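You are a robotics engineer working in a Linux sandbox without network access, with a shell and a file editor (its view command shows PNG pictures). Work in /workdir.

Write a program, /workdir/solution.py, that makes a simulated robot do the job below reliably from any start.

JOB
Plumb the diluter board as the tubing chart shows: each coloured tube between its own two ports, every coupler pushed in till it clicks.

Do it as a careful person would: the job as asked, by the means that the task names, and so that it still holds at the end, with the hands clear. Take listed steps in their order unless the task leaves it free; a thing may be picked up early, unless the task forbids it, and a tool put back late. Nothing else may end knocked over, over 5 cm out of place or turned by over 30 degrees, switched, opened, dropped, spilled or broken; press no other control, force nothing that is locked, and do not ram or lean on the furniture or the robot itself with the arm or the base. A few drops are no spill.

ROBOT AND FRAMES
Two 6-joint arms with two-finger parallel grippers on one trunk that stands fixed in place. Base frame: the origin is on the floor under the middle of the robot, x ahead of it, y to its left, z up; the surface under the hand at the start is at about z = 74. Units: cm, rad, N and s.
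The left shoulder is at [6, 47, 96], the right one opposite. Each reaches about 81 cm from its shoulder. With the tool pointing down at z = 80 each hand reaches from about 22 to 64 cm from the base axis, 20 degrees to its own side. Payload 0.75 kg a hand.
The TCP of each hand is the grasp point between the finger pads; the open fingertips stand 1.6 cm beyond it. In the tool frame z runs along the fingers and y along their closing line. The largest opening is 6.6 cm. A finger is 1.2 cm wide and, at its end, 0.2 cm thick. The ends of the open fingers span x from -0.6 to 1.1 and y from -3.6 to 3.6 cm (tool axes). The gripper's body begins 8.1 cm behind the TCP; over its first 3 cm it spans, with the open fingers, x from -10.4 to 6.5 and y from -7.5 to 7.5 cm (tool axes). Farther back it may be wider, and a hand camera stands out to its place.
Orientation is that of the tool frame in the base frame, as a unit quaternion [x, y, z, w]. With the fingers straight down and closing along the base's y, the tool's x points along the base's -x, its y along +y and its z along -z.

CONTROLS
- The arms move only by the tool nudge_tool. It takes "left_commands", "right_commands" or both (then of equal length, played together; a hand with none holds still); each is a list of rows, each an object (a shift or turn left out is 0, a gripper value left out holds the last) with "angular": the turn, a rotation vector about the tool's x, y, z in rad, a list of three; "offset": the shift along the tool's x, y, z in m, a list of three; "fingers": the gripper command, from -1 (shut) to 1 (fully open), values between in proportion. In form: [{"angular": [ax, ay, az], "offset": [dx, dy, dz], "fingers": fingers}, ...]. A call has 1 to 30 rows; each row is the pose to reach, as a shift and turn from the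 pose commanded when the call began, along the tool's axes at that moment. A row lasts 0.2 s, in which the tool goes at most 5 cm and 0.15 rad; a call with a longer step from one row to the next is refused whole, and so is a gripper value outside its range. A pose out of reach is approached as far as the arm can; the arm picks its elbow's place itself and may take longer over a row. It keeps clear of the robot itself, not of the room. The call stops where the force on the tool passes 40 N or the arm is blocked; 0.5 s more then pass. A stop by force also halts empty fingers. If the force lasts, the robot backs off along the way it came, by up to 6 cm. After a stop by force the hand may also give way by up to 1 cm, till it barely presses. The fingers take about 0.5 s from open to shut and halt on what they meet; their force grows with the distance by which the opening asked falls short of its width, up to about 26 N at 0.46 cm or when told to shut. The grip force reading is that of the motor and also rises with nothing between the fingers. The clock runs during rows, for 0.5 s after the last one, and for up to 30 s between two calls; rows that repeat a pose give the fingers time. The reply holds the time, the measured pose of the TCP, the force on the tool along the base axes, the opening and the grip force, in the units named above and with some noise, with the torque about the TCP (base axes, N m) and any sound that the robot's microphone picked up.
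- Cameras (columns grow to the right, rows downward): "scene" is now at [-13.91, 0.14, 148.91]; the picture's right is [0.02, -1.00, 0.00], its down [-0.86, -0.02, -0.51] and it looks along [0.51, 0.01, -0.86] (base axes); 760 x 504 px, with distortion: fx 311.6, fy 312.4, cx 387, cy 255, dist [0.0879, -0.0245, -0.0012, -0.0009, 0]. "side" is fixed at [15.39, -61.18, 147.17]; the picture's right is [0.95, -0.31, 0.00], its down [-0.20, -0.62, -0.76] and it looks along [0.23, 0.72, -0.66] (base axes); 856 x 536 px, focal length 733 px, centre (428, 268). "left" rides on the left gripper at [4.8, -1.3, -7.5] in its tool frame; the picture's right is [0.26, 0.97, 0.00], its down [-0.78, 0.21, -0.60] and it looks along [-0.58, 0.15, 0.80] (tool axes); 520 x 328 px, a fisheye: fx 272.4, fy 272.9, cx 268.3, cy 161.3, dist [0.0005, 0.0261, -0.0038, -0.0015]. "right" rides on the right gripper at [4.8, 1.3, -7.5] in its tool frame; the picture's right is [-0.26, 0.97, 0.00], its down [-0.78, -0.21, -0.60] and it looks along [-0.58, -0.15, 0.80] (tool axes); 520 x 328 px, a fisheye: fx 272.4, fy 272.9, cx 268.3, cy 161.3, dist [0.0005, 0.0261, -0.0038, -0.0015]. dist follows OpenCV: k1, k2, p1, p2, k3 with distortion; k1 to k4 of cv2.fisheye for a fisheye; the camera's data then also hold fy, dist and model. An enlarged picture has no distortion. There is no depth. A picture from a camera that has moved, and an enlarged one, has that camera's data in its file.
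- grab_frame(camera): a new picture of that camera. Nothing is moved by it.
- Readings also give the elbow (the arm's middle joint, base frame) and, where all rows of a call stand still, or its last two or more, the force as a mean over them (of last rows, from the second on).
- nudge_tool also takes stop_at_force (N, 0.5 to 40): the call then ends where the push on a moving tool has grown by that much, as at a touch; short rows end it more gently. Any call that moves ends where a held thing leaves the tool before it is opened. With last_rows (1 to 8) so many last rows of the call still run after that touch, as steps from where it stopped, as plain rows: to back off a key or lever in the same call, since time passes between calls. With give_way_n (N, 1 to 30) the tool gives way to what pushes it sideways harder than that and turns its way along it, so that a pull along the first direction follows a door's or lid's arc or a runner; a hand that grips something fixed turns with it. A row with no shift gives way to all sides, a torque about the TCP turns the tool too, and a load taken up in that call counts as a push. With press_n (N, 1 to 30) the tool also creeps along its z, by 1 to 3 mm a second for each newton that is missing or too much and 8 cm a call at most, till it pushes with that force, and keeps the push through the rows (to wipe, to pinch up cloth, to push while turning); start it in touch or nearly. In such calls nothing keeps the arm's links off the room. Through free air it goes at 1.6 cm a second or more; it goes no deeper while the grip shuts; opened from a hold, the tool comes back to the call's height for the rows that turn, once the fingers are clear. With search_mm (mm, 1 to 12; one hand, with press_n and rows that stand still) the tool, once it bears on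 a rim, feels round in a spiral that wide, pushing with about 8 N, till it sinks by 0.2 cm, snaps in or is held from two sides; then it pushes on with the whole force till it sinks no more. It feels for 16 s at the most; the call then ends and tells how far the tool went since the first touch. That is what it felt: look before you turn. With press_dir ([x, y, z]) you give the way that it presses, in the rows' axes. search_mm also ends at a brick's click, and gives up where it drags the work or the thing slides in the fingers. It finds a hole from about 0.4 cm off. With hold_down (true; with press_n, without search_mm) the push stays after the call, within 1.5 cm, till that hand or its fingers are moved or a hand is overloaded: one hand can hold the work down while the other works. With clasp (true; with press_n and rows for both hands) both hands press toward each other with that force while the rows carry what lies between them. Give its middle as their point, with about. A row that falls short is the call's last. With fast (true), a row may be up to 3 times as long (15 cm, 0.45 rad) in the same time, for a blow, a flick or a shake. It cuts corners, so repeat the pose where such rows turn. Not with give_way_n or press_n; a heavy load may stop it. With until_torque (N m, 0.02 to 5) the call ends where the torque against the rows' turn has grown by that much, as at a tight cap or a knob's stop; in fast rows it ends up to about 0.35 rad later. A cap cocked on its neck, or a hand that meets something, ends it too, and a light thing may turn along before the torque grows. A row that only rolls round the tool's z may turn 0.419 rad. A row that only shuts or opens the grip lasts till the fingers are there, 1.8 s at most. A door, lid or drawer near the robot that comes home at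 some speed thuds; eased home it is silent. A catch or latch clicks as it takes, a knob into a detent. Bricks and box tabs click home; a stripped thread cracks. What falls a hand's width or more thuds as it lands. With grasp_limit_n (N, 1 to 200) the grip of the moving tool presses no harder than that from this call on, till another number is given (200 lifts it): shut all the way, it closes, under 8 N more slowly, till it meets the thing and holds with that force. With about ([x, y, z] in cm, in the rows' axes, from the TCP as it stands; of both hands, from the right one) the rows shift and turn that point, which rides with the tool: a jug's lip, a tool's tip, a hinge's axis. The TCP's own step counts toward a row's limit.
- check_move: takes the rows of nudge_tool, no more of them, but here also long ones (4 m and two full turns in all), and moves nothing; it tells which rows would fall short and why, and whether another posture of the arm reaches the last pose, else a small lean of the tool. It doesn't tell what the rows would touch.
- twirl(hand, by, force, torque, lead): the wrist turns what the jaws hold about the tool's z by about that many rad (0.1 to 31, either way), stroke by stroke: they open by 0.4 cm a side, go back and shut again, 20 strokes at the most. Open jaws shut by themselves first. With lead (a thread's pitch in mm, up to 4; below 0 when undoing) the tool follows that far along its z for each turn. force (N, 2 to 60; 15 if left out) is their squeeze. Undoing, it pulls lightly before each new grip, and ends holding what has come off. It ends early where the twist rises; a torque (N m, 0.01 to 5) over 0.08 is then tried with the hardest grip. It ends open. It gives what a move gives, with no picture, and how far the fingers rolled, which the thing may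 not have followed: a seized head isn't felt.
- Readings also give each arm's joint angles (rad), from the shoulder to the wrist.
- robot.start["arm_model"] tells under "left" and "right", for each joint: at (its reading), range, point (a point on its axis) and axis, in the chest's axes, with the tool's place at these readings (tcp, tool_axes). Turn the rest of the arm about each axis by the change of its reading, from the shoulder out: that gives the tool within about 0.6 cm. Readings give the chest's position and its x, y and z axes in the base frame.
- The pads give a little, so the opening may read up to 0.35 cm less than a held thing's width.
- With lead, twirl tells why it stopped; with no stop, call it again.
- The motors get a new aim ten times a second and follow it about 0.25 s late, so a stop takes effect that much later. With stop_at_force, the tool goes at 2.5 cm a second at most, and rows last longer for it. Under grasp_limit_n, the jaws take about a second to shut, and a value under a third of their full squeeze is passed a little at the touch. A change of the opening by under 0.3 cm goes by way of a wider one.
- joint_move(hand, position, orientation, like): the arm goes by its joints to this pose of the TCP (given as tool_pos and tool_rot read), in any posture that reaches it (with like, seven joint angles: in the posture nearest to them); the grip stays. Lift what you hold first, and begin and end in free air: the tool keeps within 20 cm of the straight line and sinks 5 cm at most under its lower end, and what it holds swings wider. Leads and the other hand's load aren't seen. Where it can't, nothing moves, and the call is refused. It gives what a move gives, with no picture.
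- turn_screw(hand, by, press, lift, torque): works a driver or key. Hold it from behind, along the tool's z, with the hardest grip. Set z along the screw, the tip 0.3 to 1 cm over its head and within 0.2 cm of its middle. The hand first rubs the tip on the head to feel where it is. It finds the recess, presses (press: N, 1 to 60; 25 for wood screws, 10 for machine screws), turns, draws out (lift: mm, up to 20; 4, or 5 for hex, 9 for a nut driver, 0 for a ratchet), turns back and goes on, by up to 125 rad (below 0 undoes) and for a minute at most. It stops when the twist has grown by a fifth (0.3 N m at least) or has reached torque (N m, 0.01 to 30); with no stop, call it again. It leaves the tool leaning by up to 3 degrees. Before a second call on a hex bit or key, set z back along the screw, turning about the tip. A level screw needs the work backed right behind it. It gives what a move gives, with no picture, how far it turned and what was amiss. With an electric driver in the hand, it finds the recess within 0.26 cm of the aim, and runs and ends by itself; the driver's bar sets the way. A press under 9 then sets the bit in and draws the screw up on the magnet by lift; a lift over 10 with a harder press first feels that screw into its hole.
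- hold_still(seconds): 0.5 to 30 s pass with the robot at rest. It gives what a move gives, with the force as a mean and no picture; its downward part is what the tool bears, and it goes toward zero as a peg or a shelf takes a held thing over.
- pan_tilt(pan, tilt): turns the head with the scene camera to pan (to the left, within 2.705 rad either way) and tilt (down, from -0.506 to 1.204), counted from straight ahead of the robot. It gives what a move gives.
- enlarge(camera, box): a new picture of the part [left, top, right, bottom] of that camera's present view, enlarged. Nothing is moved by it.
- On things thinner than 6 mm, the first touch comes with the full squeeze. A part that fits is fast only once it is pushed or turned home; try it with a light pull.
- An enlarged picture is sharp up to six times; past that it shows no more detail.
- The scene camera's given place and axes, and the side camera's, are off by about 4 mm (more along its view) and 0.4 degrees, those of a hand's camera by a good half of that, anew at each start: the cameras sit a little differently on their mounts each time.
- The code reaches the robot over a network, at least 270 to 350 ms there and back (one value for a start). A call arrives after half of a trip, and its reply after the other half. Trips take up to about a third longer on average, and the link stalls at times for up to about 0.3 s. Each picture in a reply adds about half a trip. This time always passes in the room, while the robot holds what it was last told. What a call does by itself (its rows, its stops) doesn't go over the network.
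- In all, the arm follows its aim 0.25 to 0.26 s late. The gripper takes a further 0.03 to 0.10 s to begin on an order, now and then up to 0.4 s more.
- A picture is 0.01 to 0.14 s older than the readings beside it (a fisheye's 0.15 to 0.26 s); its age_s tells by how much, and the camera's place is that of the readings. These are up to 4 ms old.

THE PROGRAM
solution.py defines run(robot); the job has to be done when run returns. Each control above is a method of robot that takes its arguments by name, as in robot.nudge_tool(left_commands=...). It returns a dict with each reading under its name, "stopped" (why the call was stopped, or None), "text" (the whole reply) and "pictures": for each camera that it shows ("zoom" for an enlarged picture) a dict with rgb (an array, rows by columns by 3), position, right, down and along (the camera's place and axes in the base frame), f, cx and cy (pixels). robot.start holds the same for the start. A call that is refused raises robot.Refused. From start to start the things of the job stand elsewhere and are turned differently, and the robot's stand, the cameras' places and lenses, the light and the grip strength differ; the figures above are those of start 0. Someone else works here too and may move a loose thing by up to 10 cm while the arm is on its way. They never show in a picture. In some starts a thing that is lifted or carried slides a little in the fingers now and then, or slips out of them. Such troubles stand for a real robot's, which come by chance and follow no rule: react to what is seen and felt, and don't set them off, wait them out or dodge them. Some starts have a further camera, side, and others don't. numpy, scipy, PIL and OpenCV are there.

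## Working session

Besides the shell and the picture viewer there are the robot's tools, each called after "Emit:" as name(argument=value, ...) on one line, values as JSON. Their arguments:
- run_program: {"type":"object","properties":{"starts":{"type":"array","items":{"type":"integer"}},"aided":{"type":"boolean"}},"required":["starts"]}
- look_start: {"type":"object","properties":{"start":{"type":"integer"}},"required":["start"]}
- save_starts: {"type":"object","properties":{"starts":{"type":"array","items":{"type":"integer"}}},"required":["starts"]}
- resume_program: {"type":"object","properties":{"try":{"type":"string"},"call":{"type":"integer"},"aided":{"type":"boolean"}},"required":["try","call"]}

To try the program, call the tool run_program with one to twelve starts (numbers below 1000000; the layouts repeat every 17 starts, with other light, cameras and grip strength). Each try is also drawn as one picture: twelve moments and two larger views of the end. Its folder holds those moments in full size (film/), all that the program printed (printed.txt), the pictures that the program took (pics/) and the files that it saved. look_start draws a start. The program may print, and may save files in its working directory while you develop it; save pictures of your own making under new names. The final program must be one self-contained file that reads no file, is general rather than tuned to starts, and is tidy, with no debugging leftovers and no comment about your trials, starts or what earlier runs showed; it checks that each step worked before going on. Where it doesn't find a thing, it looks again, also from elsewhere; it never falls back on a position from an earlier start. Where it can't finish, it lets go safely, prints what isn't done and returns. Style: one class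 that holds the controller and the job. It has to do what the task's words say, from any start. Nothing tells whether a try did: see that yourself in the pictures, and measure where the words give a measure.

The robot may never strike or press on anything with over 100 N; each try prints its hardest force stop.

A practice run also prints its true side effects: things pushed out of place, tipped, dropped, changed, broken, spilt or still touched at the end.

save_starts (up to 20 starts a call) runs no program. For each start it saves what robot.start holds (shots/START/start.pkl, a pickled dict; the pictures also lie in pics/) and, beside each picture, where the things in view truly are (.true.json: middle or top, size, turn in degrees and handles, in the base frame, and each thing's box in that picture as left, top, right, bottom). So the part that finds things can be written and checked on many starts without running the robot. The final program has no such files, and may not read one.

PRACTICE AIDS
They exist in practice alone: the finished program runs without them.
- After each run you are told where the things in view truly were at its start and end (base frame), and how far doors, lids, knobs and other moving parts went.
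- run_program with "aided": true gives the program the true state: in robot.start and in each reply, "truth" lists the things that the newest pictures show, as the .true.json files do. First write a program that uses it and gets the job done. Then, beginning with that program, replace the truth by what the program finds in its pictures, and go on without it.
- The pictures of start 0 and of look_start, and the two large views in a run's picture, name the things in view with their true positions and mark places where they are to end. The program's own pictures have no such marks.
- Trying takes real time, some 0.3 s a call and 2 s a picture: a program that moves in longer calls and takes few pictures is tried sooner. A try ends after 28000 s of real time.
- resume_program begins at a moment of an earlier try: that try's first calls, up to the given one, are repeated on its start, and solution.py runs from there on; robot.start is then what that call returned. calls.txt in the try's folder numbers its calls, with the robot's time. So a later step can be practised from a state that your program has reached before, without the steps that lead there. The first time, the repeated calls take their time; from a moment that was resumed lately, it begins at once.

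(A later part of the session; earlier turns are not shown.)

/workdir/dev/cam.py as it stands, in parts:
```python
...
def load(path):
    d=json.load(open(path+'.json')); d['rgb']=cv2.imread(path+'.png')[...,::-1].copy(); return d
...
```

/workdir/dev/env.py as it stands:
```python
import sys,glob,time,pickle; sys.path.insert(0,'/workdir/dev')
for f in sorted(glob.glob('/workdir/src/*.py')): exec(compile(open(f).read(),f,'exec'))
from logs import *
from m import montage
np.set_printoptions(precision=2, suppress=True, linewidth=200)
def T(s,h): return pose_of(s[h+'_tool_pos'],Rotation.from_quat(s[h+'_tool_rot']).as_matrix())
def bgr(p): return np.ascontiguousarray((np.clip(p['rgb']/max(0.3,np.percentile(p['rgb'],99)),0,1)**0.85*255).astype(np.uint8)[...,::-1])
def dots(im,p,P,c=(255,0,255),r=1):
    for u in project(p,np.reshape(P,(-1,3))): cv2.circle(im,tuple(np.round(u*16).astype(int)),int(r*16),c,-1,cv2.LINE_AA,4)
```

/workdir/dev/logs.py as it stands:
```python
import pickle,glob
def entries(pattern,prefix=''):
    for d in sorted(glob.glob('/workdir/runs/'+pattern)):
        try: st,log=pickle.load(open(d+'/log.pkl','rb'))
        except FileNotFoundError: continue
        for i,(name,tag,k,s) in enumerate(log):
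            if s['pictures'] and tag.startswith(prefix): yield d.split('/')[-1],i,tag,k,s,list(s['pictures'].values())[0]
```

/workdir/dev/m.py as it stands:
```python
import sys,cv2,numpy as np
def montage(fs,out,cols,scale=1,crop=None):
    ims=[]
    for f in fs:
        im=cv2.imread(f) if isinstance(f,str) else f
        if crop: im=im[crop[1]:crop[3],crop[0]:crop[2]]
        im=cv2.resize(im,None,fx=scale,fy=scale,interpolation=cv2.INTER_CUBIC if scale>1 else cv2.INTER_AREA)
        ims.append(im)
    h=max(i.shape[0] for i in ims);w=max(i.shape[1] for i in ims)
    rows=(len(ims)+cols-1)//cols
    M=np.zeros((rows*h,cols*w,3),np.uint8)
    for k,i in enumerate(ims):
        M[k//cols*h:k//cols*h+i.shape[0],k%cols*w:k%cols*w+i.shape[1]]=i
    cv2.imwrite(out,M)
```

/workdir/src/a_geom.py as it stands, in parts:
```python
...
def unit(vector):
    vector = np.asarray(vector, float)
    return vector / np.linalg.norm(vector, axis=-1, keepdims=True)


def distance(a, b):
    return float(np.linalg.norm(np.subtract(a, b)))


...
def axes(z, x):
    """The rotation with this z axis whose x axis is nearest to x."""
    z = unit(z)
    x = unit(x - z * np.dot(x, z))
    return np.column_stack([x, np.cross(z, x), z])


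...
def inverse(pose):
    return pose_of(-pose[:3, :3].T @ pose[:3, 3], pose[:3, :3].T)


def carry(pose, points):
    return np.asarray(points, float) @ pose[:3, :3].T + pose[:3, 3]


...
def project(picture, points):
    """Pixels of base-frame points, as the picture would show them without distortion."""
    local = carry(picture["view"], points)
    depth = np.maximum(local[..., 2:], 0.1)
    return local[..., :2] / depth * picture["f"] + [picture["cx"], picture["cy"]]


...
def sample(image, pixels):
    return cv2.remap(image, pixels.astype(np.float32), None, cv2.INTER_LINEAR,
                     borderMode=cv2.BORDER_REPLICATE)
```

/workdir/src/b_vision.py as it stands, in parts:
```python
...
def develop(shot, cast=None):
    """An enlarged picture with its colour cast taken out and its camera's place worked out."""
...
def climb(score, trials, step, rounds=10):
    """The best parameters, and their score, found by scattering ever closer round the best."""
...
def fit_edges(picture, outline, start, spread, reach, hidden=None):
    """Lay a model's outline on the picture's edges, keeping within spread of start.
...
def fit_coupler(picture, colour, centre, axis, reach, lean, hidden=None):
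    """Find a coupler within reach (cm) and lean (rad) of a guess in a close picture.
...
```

View /workdir/view/a.png

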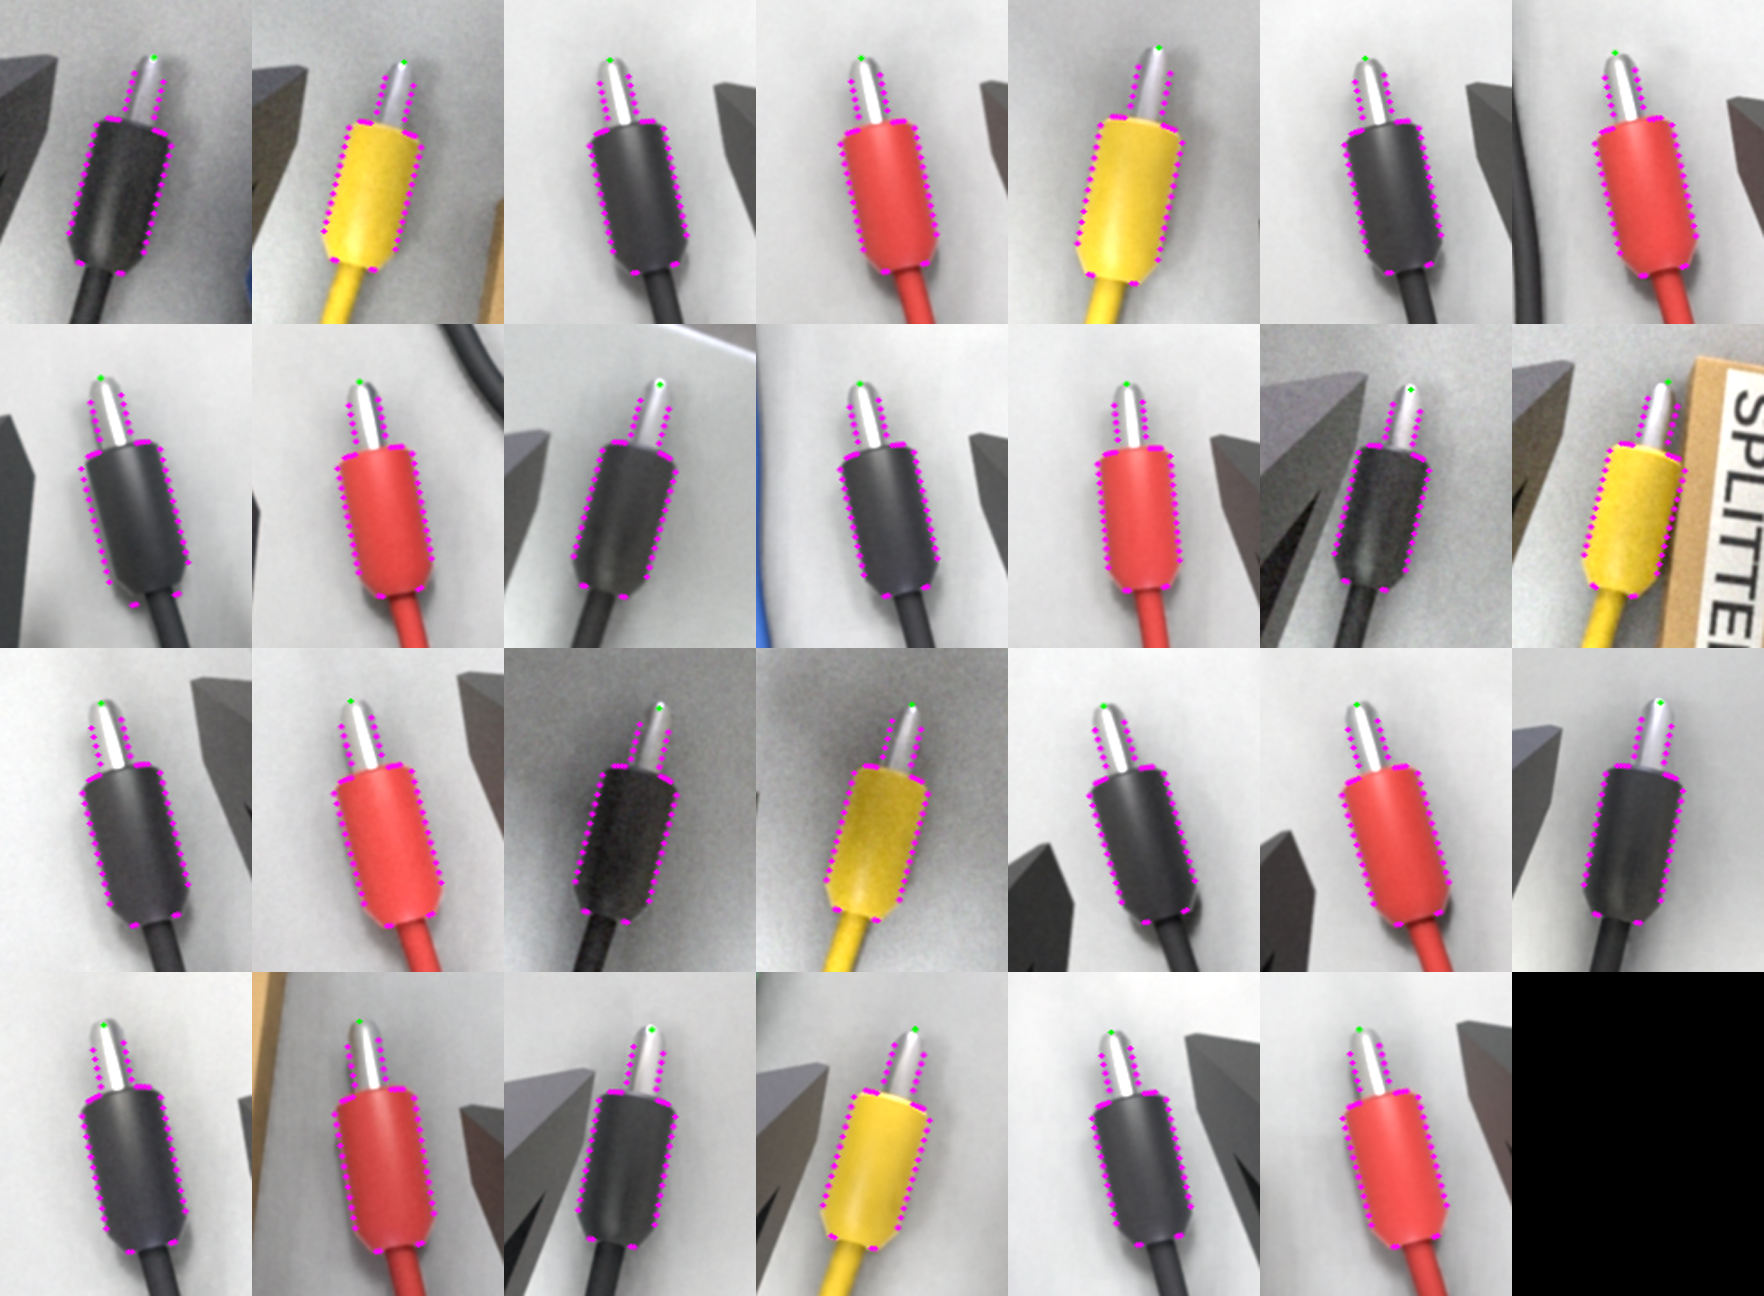

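```bash
cd /workdir; cat > dev/t2.py <<'EOF'
exec(open('/workdir/dev/env.py').read())
ims=[]
def gen():
    for r,idx,col in [('009',[0,1],'blue'),('008',[0],'green')]:
        st,log=pickle.load(open(f'/workdir/runs/{r}_start0/log.pkl','rb')); n=0; s=dict(st)
        for name,k,o in log:
            s.update(o)
            if name=='enlarge' and k['camera']=='left':
                if n in idx: yield r,'left',col,s,o['pictures']['zoom']
                n+=1
    for d,i,t,k,s,p in entries('010_*','look'): yield d,k['camera'],t.split()[1],s,p
def full(eye,c,a,prof):
    # exact silhouette of a surface of revolution, from its tangent cones and end rims
    tf,cf,lr,rr,tip=prof
    v=eye-c; e=v@a; m=v-e*a; d=np.linalg.norm(m); m/=d; n=np.cross(a,m)
    P=[];O=[]
    def cone(t0,r0,t1,r1,ks):
        sl=(r1-r0)/(t1-t0)
        for k in ks:
            t=t0+(t1-t0)*k; r=r0+(r1-r0)*k; sn=(r+sl*(e-t))/d
            for sg in (1,-1):
                rad=sg*np.sqrt(1-sn*sn)*n+sn*m; P.append(c+t*a+r*rad); O.append(unit(rad-sl*a))
    cone(-2.1+lr,0.75,tf-cf,0.75,np.linspace(0.03,0.97,16))
    cone(-2.1,rr,-2.1+lr,0.75,[0.25,0.5,0.75])
    cone(tf,0.29,1.8,0.29,[0.3,0.6,0.9])
    for rim,end,offs in (([(tf-cf,.75),(tf,.75-cf)],1,(0.05,0.15,0.25,0.36,0.43,0.5,0.57)),([(-2.1+lr,.75),(-2.1,rr)],-1,(0.05,0.15,0.25,0.35,0.42))):
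        for u in offs:
            best=None
            for t,r in rim:
                w=np.sqrt(r*r-u*u)*np.sign(end*(t-e)); TT=end*(e+(t-e)*d/(d-w))
                if best is None or TT>best[0]: best=(TT,t,w)
            for sg in (1,-1): P.append(c+best[1]*a+sg*u*n+best[2]*m); O.append(end*a)
    for u in (-0.06,0,0.06): P.append(c+tip*a+u*n+0.16*m*np.sign(tip-e)); O.append(a)
    return np.array(P),np.array(O)
R=[]
for d,h,col,s,p in gen():
    p=develop(p)
    cs=sorted([np.array(t['centre']) for t in s['truth'] if t['name']==col+' coupler'],key=lambda c:distance(c,s[h+'_tool_pos']))
    ax=unit(T(s,h)[:3,2]*[1,1,0])
    c,a,m,e=fit_coupler(p,col,cs[0],ax,2.0,0.2)
    fr=axes(c-p['eye'],a); tl=axes(a,fr[:,1])[:,:2]
    def pl(q): return c+fr@q[:3],unit(a+tl@q[3:5])
    q,e=fit_edges(p,lambda q:full(p['eye'],*pl(q),q[5:]),[0,0,0,0,0,0.7,0.08,0.4,0.5,2.1],[.2,.2,.6,.1,.15,.1,.02,.05,.03,.1],0.06*p['f']/distance(c,p['eye']))
    c2,a2=pl(q); print(d,h,col,q[5:].round(3).tolist(),'tilt %.1f %.1f e %.2f'%(np.degrees(np.arcsin(a[2])),np.degrees(np.arcsin(a2[2])),e),c2-cs[0]); R.append(q[5:])
    if len(ims)<3:
        im=bgr(p); dots(im,p,full(p['eye'],c2,a2,q[5:])[0],r=1.5); ims.append(im)
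print(np.median(R,axis=0).round(3).tolist())
montage(ims,'/workdir/view/a.png',3,1.1)
EOF
python3 dev/t2.py
```

```text
009 left blue [0.717, 0.079, 0.415, 0.497, 2.083] tilt -1.6 2.1 e 0.85 [ 0.18 -0.18 -0.75]
009 left blue [0.734, 0.079, 0.414, 0.495, 2.077] tilt 0.5 -1.1 e 0.83 [ 0.08 -0.18 -0.52]
008 left green [0.747, 0.079, 0.415, 0.497, 2.105] tilt -4.3 2.7 e 0.90 [ 0.18 -0.24 -0.82]
010_start1 left black [0.716, 0.08, 0.393, 0.504, 2.172] tilt -0.5 0.7 e 0.97 [-0.57 -0.31 -0.71]
010_start1 left yellow [0.717, 0.08, 0.399, 0.501, 2.154] tilt -2.5 0.1 e 0.97 [-0.41 -0.2  -0.48]
010_start1 right black [0.703, 0.08, 0.395, 0.499, 2.08] tilt -0.1 -3.0 e 0.94 [ 0.36  0.29 -0.82]
010_start1 right red [0.718, 0.08, 0.397, 0.503, 2.09] tilt -2.5 -2.7 e 0.93 [ 0.27  0.12 -0.76]
010_start11 left yellow [0.708, 0.08, 0.402, 0.5, 2.141] tilt -1.0 2.2 e 0.97 [0.44 0.35 0.67]
010_start11 right black [0.67, 0.081, 0.393, 0.498, 2.057] tilt -5.1 -4.6 e 0.96 [-0.27  0.25 -0.68]
010_start11 right red [0.705, 0.081, 0.397, 0.503, 2.073] tilt -1.7 -3.3 e 0.97 [-0.18  0.24 -0.7 ]
010_start13 right black [0.729, 0.08, 0.398, 0.501, 2.095] tilt 1.4 0.2 e 0.65 [0.86 1.52 0.38]
010_start13 right red [0.757, 0.08, 0.408, 0.497, 2.088] tilt 0.4 0.2 e 0.96 [ 0.95  0.85 -0.96]
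010_start3 left black [0.705, 0.08, 0.39, 0.506, 2.152] tilt 1.3 4.2 e 0.99 [ 0.26  0.49 -0.66]
010_start3 right black [0.703, 0.081, 0.395, 0.501, 2.069] tilt 0.8 -2.1 e 0.96 [ 0.37 -0.05 -0.9 ]
010_start3 right red [0.714, 0.08, 0.397, 0.502, 2.085] tilt -3.1 -3.3 e 0.93 [ 0.27  0.03 -0.87]
010_start4 left black [0.707, 0.08, 0.392, 0.505, 2.166] tilt -1.4 0.2 e 0.99 [-0.89 -1.   -1.68]
010_start4 left yellow [0.716, 0.08, 0.403, 0.499, 2.1] tilt 1.0 -0.3 e 0.87 [-0.42 -0.98 -1.08]
010_start4 right black [0.703, 0.081, 0.394, 0.499, 2.083] tilt -2.4 -4.7 e 0.96 [-0.41  0.83 -0.24]
010_start4 right red [0.734, 0.08, 0.399, 0.503, 2.104] tilt -4.4 -3.6 e 0.94 [-0.25  0.68 -0.11]
010_start7 left black [0.73, 0.08, 0.395, 0.504, 2.199] tilt 0.7 3.1 e 0.90 [ 0.57  0.54 -0.43]
010_start7 left yellow [0.706, 0.08, 0.4, 0.501, 2.125] tilt -0.4 3.2 e 0.94 [0.37 0.42 0.09]
010_start7 right black [0.701, 0.08, 0.399, 0.498, 2.085] tilt 1.8 0.1 e 0.96 [ 1.88 -0.24 -0.38]
010_start7 right red [0.717, 0.08, 0.399, 0.503, 2.093] tilt -0.3 0.3 e 1.00 [ 1.65 -0.12 -0.13]
010_start8 left black [0.707, 0.08, 0.395, 0.502, 2.17] tilt -0.1 0.8 e 0.94 [-0.19 -0.17 -0.36]
010_start8 right black [0.69, 0.081, 0.391, 0.503, 2.06] tilt 2.0 -0.4 e 0.96 [ 0.18 -0.7   0.36]
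010_start8 right red [0.721, 0.08, 0.393, 0.504, 2.091] tilt -2.5 -1.3 e 0.90 [ 0.07 -0.88  0.12]
010_start9 left black [0.7, 0.08, 0.395, 0.503, 2.15] tilt -1.1 1.2 e 0.96 [-0.86 -0.44 -0.66]
010_start9 left yellow [0.732, 0.08, 0.393, 0.505, 2.147] tilt -3.4 -0.7 e 0.97 [-0.47 -0.54 -0.58]
010_start9 right black [0.706, 0.081, 0.393, 0.501, 2.068] tilt -0.9 -4.1 e 0.96 [-0.56  0.8  -0.95]
010_start9 right red [0.743, 0.08, 0.399, 0.502, 2.079] tilt 0.5 -2.7 e 0.96 [-0.31  0.78 -0.8 ]
[0.715, 0.08, 0.397, 0.502, 2.092]
```

View /workdir/view/a.png

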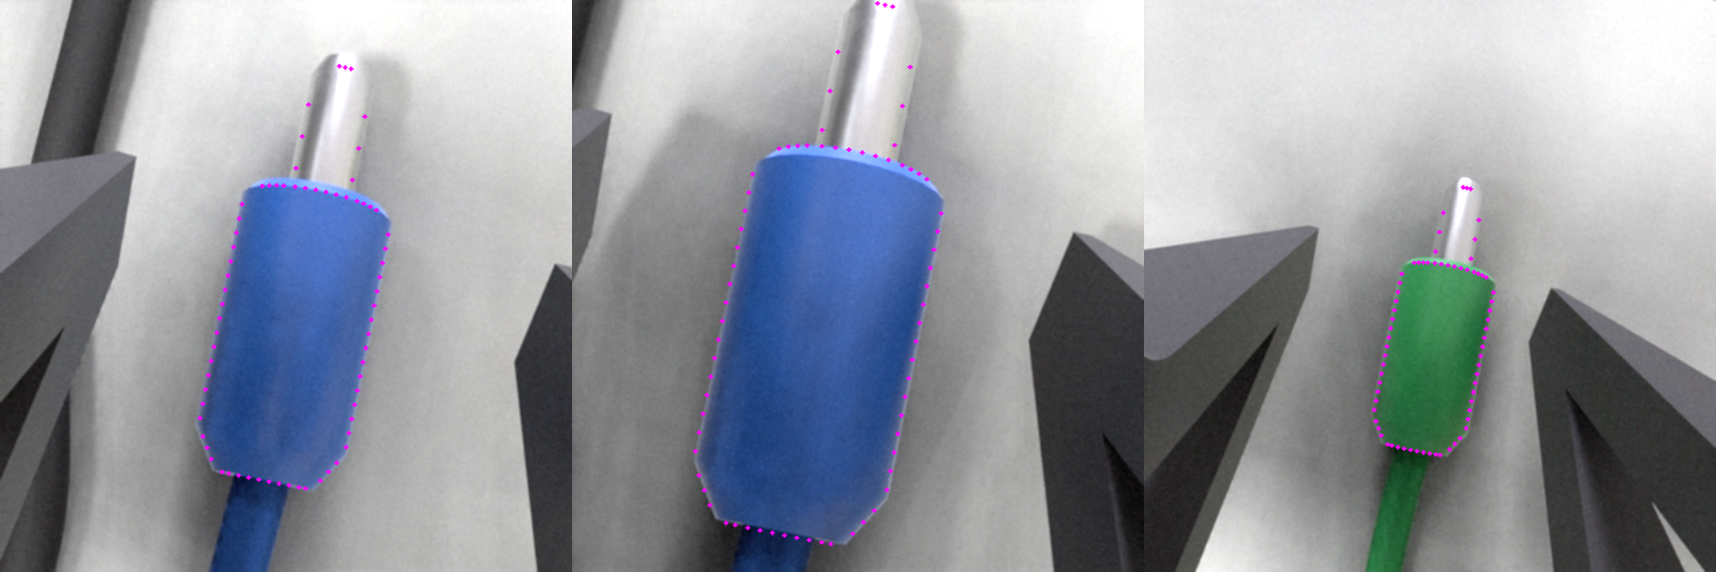

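```bash
cd /workdir; cat > dev/t3.py <<'EOF'
exec(open('/workdir/dev/env.py').read())
ims=[]
def finger(w,sg):
    tip=[(x,sg*(w/2+y),1.6) for x in (0.55,-0.55) for y in (0,0.2)]
    root=[(x,sg*(w/2+y),-5.2) for x in (2.45,-2.9) for y in (0,2.1)]
    return np.array(tip+root)
for d,i,t,k,s,p in entries('010_*','look'):
    if not (d.endswith(('t3','t9')) and 'black' in t): continue
    h=k['camera']; p=develop(p); Tt=T(s,h); w=s[h+'_grip_width']; print(w,carry(inverse(Tt),p['eye']))
    im=bgr(p); im=(255*(im/255)**0.6).astype(np.uint8)
    for sg in (1,-1):
        F=carry(Tt,finger(w,sg))
        for a,b in [(0,4),(1,5),(2,6),(0,1),(0,2)]: dots(im,p,np.linspace(F[a],F[b],40 if b>3 else 5),r=0.6)
    ims.append(im[150:450])
montage(ims,'/workdir/view/a.png',2,1.7)
EOF
python3 dev/t3.py
```

```text
3.61 [ 4.71 -1.16 -7.41]
3.61 [ 4.79  1.18 -7.46]
3.6 [ 4.7  -1.35 -7.41]
3.6 [ 4.69  1.33 -7.51]
```

View /workdir/view/a.png

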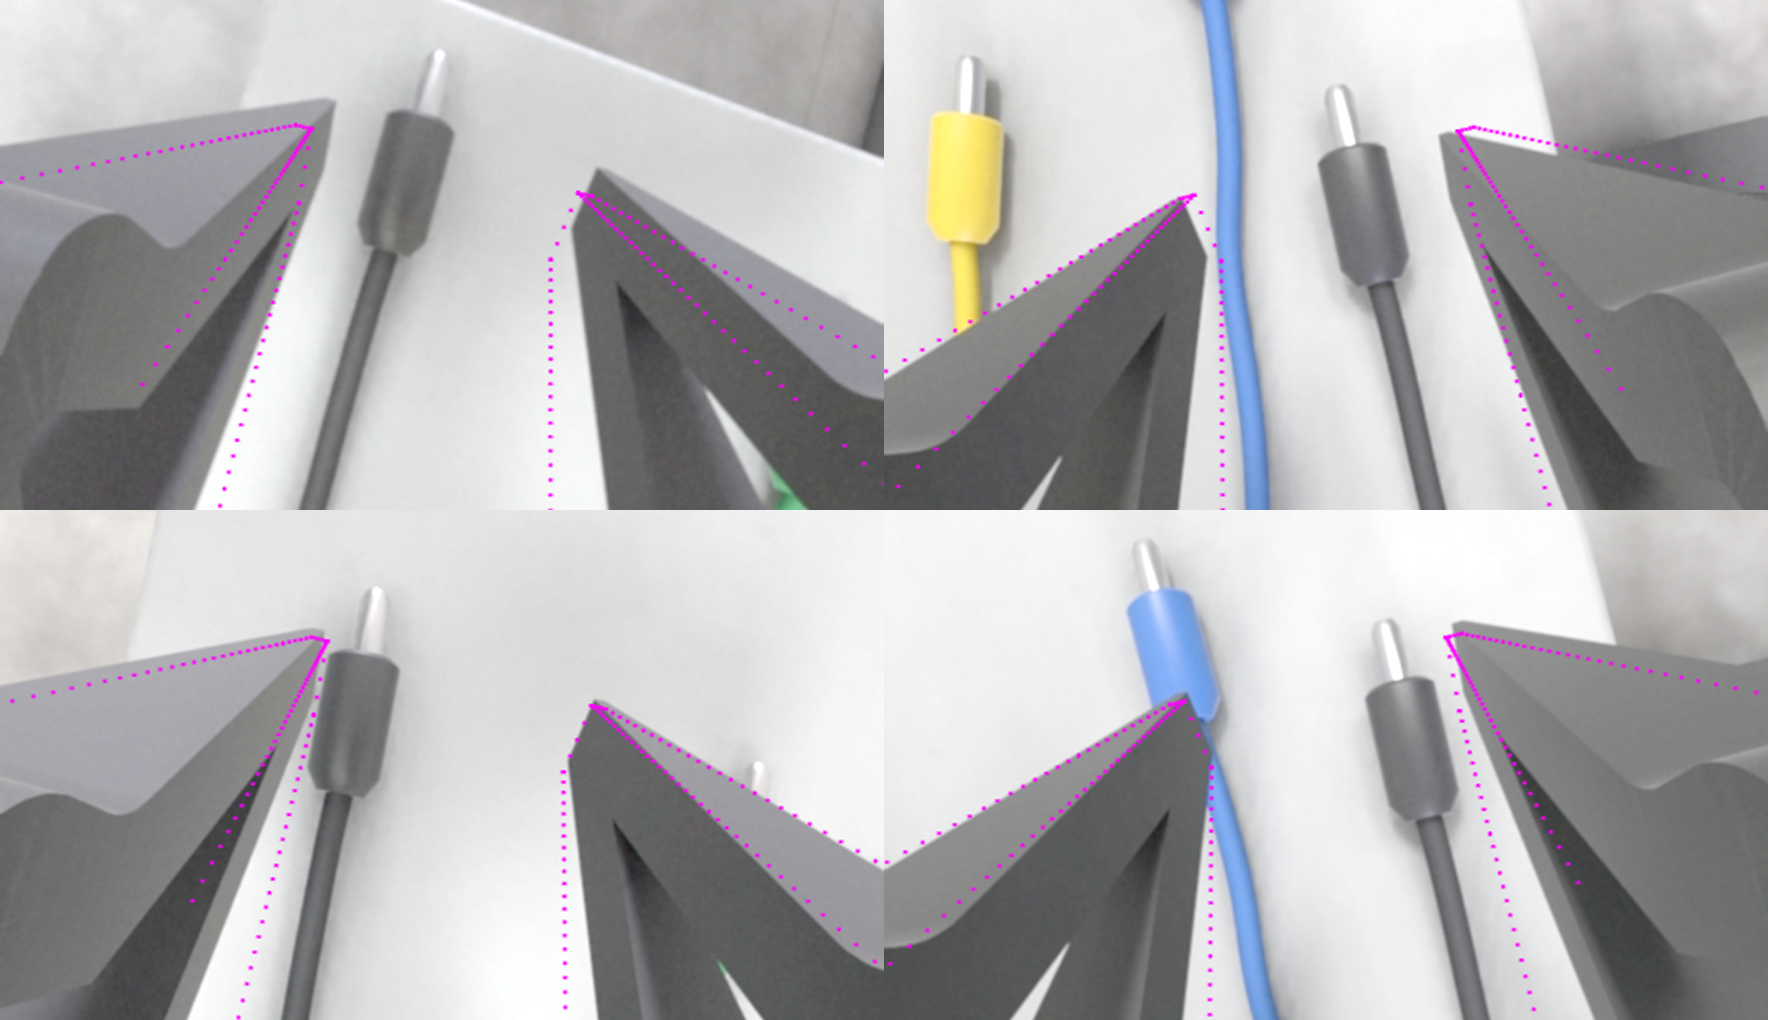

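```bash
cd /workdir; cat > dev/t3.py <<'EOF'
exec(open('/workdir/dev/env.py').read())
ims=[]
def edges(w,sh):
    hw,th,ax,ay,bx,by=sh
    P=[];O=[]
    for sg in (1,-1):
        for k in np.linspace(0.15,2.5,12):
            P.append((0.55+ax*k,sg*(w/2+th+ay*k),1.6-k)); O.append((1,sg*0.3,0.8))
            P.append((-hw-bx*k,sg*(w/2+by*k),1.6-k)); O.append((0,-sg,0))
        for x in np.linspace(-0.4,0.4,8):
            P.append((x,sg*w/2,1.6)); O.append((0,-sg,0))
    return np.array(P),unit(np.array(O))
SH=np.array([0.55,0.15,0.28,0.28,0.2,0.0])
for it in range(3):
  R=[];ims=[]
  for d,i,t,k,s,p in entries('010_*','look'):
    h=k['camera']; p=develop(p); Tt=T(s,h); w=s[h+'_grip_width']
    P,O=edges(w,SH)
    def score(tr):
        def sh(g): return sample(p['shade'],project(p,carry(Tt,P+g*O+tr[:,None])))
        return np.tanh(2*(sh(0.12)-sh(-0.12))).mean(axis=1)
    r,m=climb(score,np.random.default_rng(0).uniform(-.8,.8,(2000,3)),np.array([.1,.1,.1]))
    def ol(q):
        P,O=edges(w,SH+q[3:]); return carry(Tt,P+q[:3]),O@Tt[:3,:3].T
    q,e=fit_edges(p,ol,[*r,0,0,0,0,0,0],[.3,.3,.3,.001,.05,.001,.05,.05,.001],8)
    if it==2: print(d,h,q[:3],(SH+q[3:]).round(3).tolist(),round(m,2),round(e,2))
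    R.append(q)
    im=bgr(p); im=(255*(im/255)**0.6).astype(np.uint8); dots(im,p,ol(q)[0]); ims.append(im[150:450])
  SH=SH+np.median(R,axis=0)[3:]; print(SH.round(3).tolist(),np.mean(R,axis=0)[:3])
montage(ims[::3],'/workdir/view/a.png',3,1.1)
EOF
python3 dev/t3.py
```

```text
[0.55, 0.154, 0.28, 0.272, 0.174, 0.0] [ 0.35 -0.02 -0.37]
[0.55, 0.16, 0.28, 0.269, 0.157, 0.0] [ 0.33 -0.02 -0.3 ]
010_start1 left [ 0.46 -0.4  -0.1 ] [0.55, 0.164, 0.28, 0.25, 0.138, 0.0] 0.86 0.55
010_start1 left [ 0.36 -0.46  0.11] [0.55, 0.162, 0.28, 0.245, 0.146, 0.0] 0.92 0.52
010_start1 right [ 0.2   0.01 -0.04] [0.55, 0.165, 0.28, 0.278, 0.154, 0.0] 0.97 0.52
010_start1 right [ 0.23 -0.02 -0.07] [0.55, 0.165, 0.28, 0.276, 0.154, 0.0] 0.96 0.53
010_start11 left [ 0.68 -0.35 -0.36] [0.55, 0.163, 0.28, 0.24, 0.144, 0.0] 0.89 0.53
010_start11 right [ 0.26  0.29 -0.2 ] [0.55, 0.166, 0.28, 0.27, 0.143, 0.0] 0.97 0.52
010_start11 right [ 0.22  0.24 -0.18] [0.55, 0.166, 0.28, 0.268, 0.144, 0.0] 0.97 0.53
010_start13 right [0.13 0.13 0.03] [0.55, 0.166, 0.28, 0.278, 0.145, 0.0] 0.97 0.5
010_start13 right [ 0.14  0.16 -0.15] [0.55, 0.165, 0.28, 0.275, 0.144, 0.0] 0.86 0.53
010_start3 left [ 0.41  0.16 -0.04] [0.55, 0.166, 0.28, 0.263, 0.155, 0.0] 0.9 0.52
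010_start3 right [ 0.02 -0.19 -0.1 ] [0.55, 0.166, 0.28, 0.292, 0.147, 0.0] 0.97 0.52
010_start3 right [-0.02 -0.14  0.01] [0.55, 0.165, 0.28, 0.287, 0.142, 0.0] 0.96 0.53
010_start4 left [ 0.33 -0.04 -0.1 ] [0.55, 0.165, 0.28, 0.27, 0.144, 0.0] 0.74 0.53
010_start4 left [0.31 0.   0.02] [0.55, 0.164, 0.28, 0.267, 0.147, 0.0] 0.86 0.52
010_start4 right [ 0.82  0.15 -0.72] [0.55, 0.162, 0.28, 0.242, 0.135, 0.0] 0.94 0.47
010_start4 right [ 0.85  0.13 -0.66] [0.55, 0.161, 0.28, 0.237, 0.129, 0.0] 0.95 0.52
010_start7 left [ 0.31 -0.13 -0.3 ] [0.55, 0.165, 0.28, 0.264, 0.145, 0.0] 0.94 0.53
010_start7 left [ 0.27 -0.11 -0.25] [0.55, 0.166, 0.28, 0.268, 0.149, 0.0] 0.92 0.53
010_start7 right [-0.22  0.03 -0.05] [0.55, 0.166, 0.28, 0.263, 0.135, 0.0] 0.92 0.56
010_start7 right [-0.17  0.04 -0.2 ] [0.55, 0.166, 0.28, 0.291, 0.137, 0.0] 0.95 0.55
010_start8 left [ 0.38 -0.11 -0.43] [0.55, 0.166, 0.28, 0.261, 0.155, 0.0] 0.92 0.53
010_start8 right [ 0.51  0.04 -0.42] [0.55, 0.163, 0.28, 0.264, 0.129, 0.0] 0.96 0.48
010_start8 right [ 0.55  0.07 -0.46] [0.55, 0.166, 0.28, 0.262, 0.149, 0.0] 0.9 0.52
010_start9 left [ 0.29 -0.12 -0.49] [0.55, 0.165, 0.28, 0.276, 0.147, 0.0] 0.86 0.53
010_start9 left [ 0.31 -0.14 -0.52] [0.55, 0.165, 0.28, 0.277, 0.153, 0.0] 0.74 0.52
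010_start9 right [ 0.28  0.18 -0.39] [0.55, 0.166, 0.28, 0.275, 0.144, 0.0] 0.94 0.52
010_start9 right [ 0.23  0.16 -0.25] [0.55, 0.163, 0.28, 0.269, 0.144, 0.0] 0.95 0.52
[0.55, 0.165, 0.28, 0.268, 0.144, 0.0] [ 0.3  -0.02 -0.23]
```

View /workdir/view/a.png

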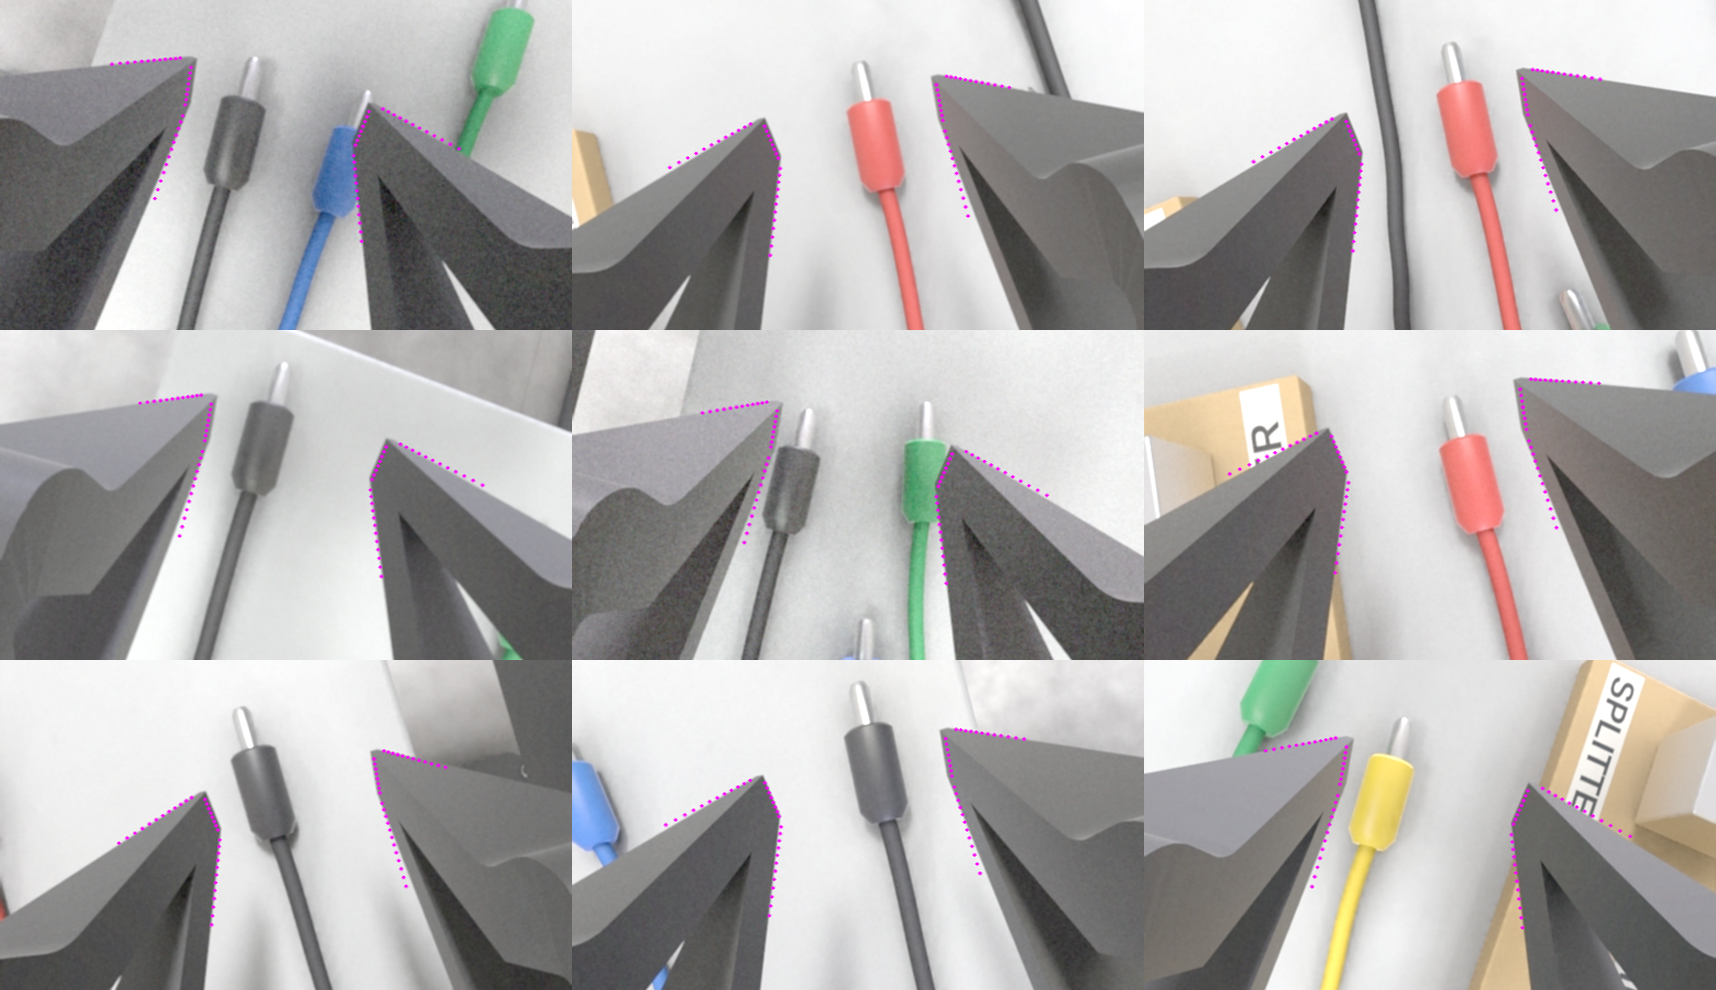

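```bash
cd /workdir; sed -i 's/\[.3,.3,.3,.001,.05,.001,.05,.05,.001\]/[.3,.3,.3,.03,.05,.03,.05,.05,.05]/; s/SH=np.array(\[0.55,0.15,0.28,0.28,0.2,0.0\])/SH=np.array([0.55,0.15,0.28,0.28,0.25,0.05])/; s/range(3)/range(5)/; s/it==2/it==4/' dev/t3.py; python3 dev/t3.py
```

```text
[0.549, 0.157, 0.276, 0.283, 0.253, 0.082] [ 0.18 -0.02  0.12]
[0.549, 0.165, 0.272, 0.289, 0.259, 0.085] [ 0.17 -0.03  0.13]
[0.548, 0.173, 0.269, 0.295, 0.264, 0.086] [ 0.17 -0.03  0.13]
[0.547, 0.182, 0.265, 0.302, 0.269, 0.087] [ 0.17 -0.03  0.13]
010_start1 left [ 0.3  -0.35  0.37] [0.543, 0.198, 0.25, 0.313, 0.266, 0.087] 0.87 0.95
010_start1 left [ 0.26 -0.4   0.39] [0.545, 0.192, 0.257, 0.307, 0.266, 0.084] 0.93 0.86
010_start1 right [ 0.05 -0.04  0.35] [0.546, 0.192, 0.263, 0.311, 0.272, 0.091] 0.97 0.84
010_start1 right [ 0.08 -0.08  0.32] [0.546, 0.192, 0.263, 0.31, 0.272, 0.091] 0.97 0.84
010_start11 left [ 0.54 -0.31  0.03] [0.543, 0.198, 0.246, 0.31, 0.265, 0.082] 0.89 0.94
010_start11 right [0.1  0.24 0.23] [0.545, 0.193, 0.262, 0.311, 0.27, 0.088] 0.97 0.86
010_start11 right [0.06 0.19 0.25] [0.545, 0.194, 0.26, 0.311, 0.271, 0.088] 0.97 0.88
010_start13 right [-0.05  0.08  0.48] [0.545, 0.19, 0.267, 0.309, 0.273, 0.09] 0.97 0.84
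010_start13 right [-0.08  0.08  0.41] [0.545, 0.189, 0.268, 0.309, 0.269, 0.087] 0.88 0.77
010_start3 left [0.26 0.22 0.36] [0.545, 0.192, 0.261, 0.307, 0.271, 0.088] 0.91 0.83
010_start3 right [-0.12 -0.24  0.23] [0.546, 0.192, 0.264, 0.31, 0.276, 0.092] 0.97 0.86
010_start3 right [-0.15 -0.19  0.32] [0.546, 0.189, 0.27, 0.311, 0.276, 0.091] 0.97 0.83
010_start4 left [0.16 0.02 0.34] [0.544, 0.195, 0.256, 0.311, 0.267, 0.085] 0.75 0.92
010_start4 left [0.17 0.05 0.4 ] [0.545, 0.193, 0.257, 0.309, 0.272, 0.088] 0.87 0.88
010_start4 right [ 0.74  0.1  -0.46] [0.545, 0.191, 0.257, 0.302, 0.272, 0.086] 0.95 0.83
010_start4 right [ 0.78  0.07 -0.43] [0.546, 0.191, 0.254, 0.299, 0.274, 0.087] 0.95 0.78
010_start7 left [ 0.14 -0.08  0.13] [0.544, 0.193, 0.26, 0.308, 0.268, 0.086] 0.94 0.86
010_start7 left [ 0.14 -0.06  0.09] [0.545, 0.19, 0.262, 0.307, 0.272, 0.088] 0.92 0.86
010_start7 right [-0.36 -0.    0.3 ] [0.543, 0.187, 0.256, 0.304, 0.262, 0.086] 0.93 0.88
010_start7 right [-0.34 -0.01  0.22] [0.544, 0.191, 0.267, 0.315, 0.266, 0.088] 0.96 0.89
010_start8 left [ 0.24 -0.06 -0.06] [0.545, 0.192, 0.26, 0.307, 0.273, 0.088] 0.92 0.83
010_start8 right [ 0.41 -0.02 -0.17] [0.546, 0.191, 0.264, 0.307, 0.276, 0.092] 0.96 0.8
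010_start8 right [ 0.43  0.01 -0.14] [0.547, 0.194, 0.258, 0.31, 0.276, 0.092] 0.91 0.81
010_start9 left [ 0.16 -0.06 -0.15] [0.546, 0.191, 0.267, 0.309, 0.275, 0.09] 0.87 0.83
010_start9 left [ 0.16 -0.06 -0.12] [0.547, 0.189, 0.243, 0.294, 0.28, 0.095] 0.78 0.78
010_start9 right [ 0.14  0.11 -0.04] [0.546, 0.189, 0.27, 0.308, 0.276, 0.091] 0.94 0.81
010_start9 right [ 0.15  0.09 -0.04] [0.544, 0.191, 0.266, 0.31, 0.268, 0.09] 0.95 0.81
[0.545, 0.192, 0.261, 0.309, 0.272, 0.088] [ 0.16 -0.03  0.13]
```

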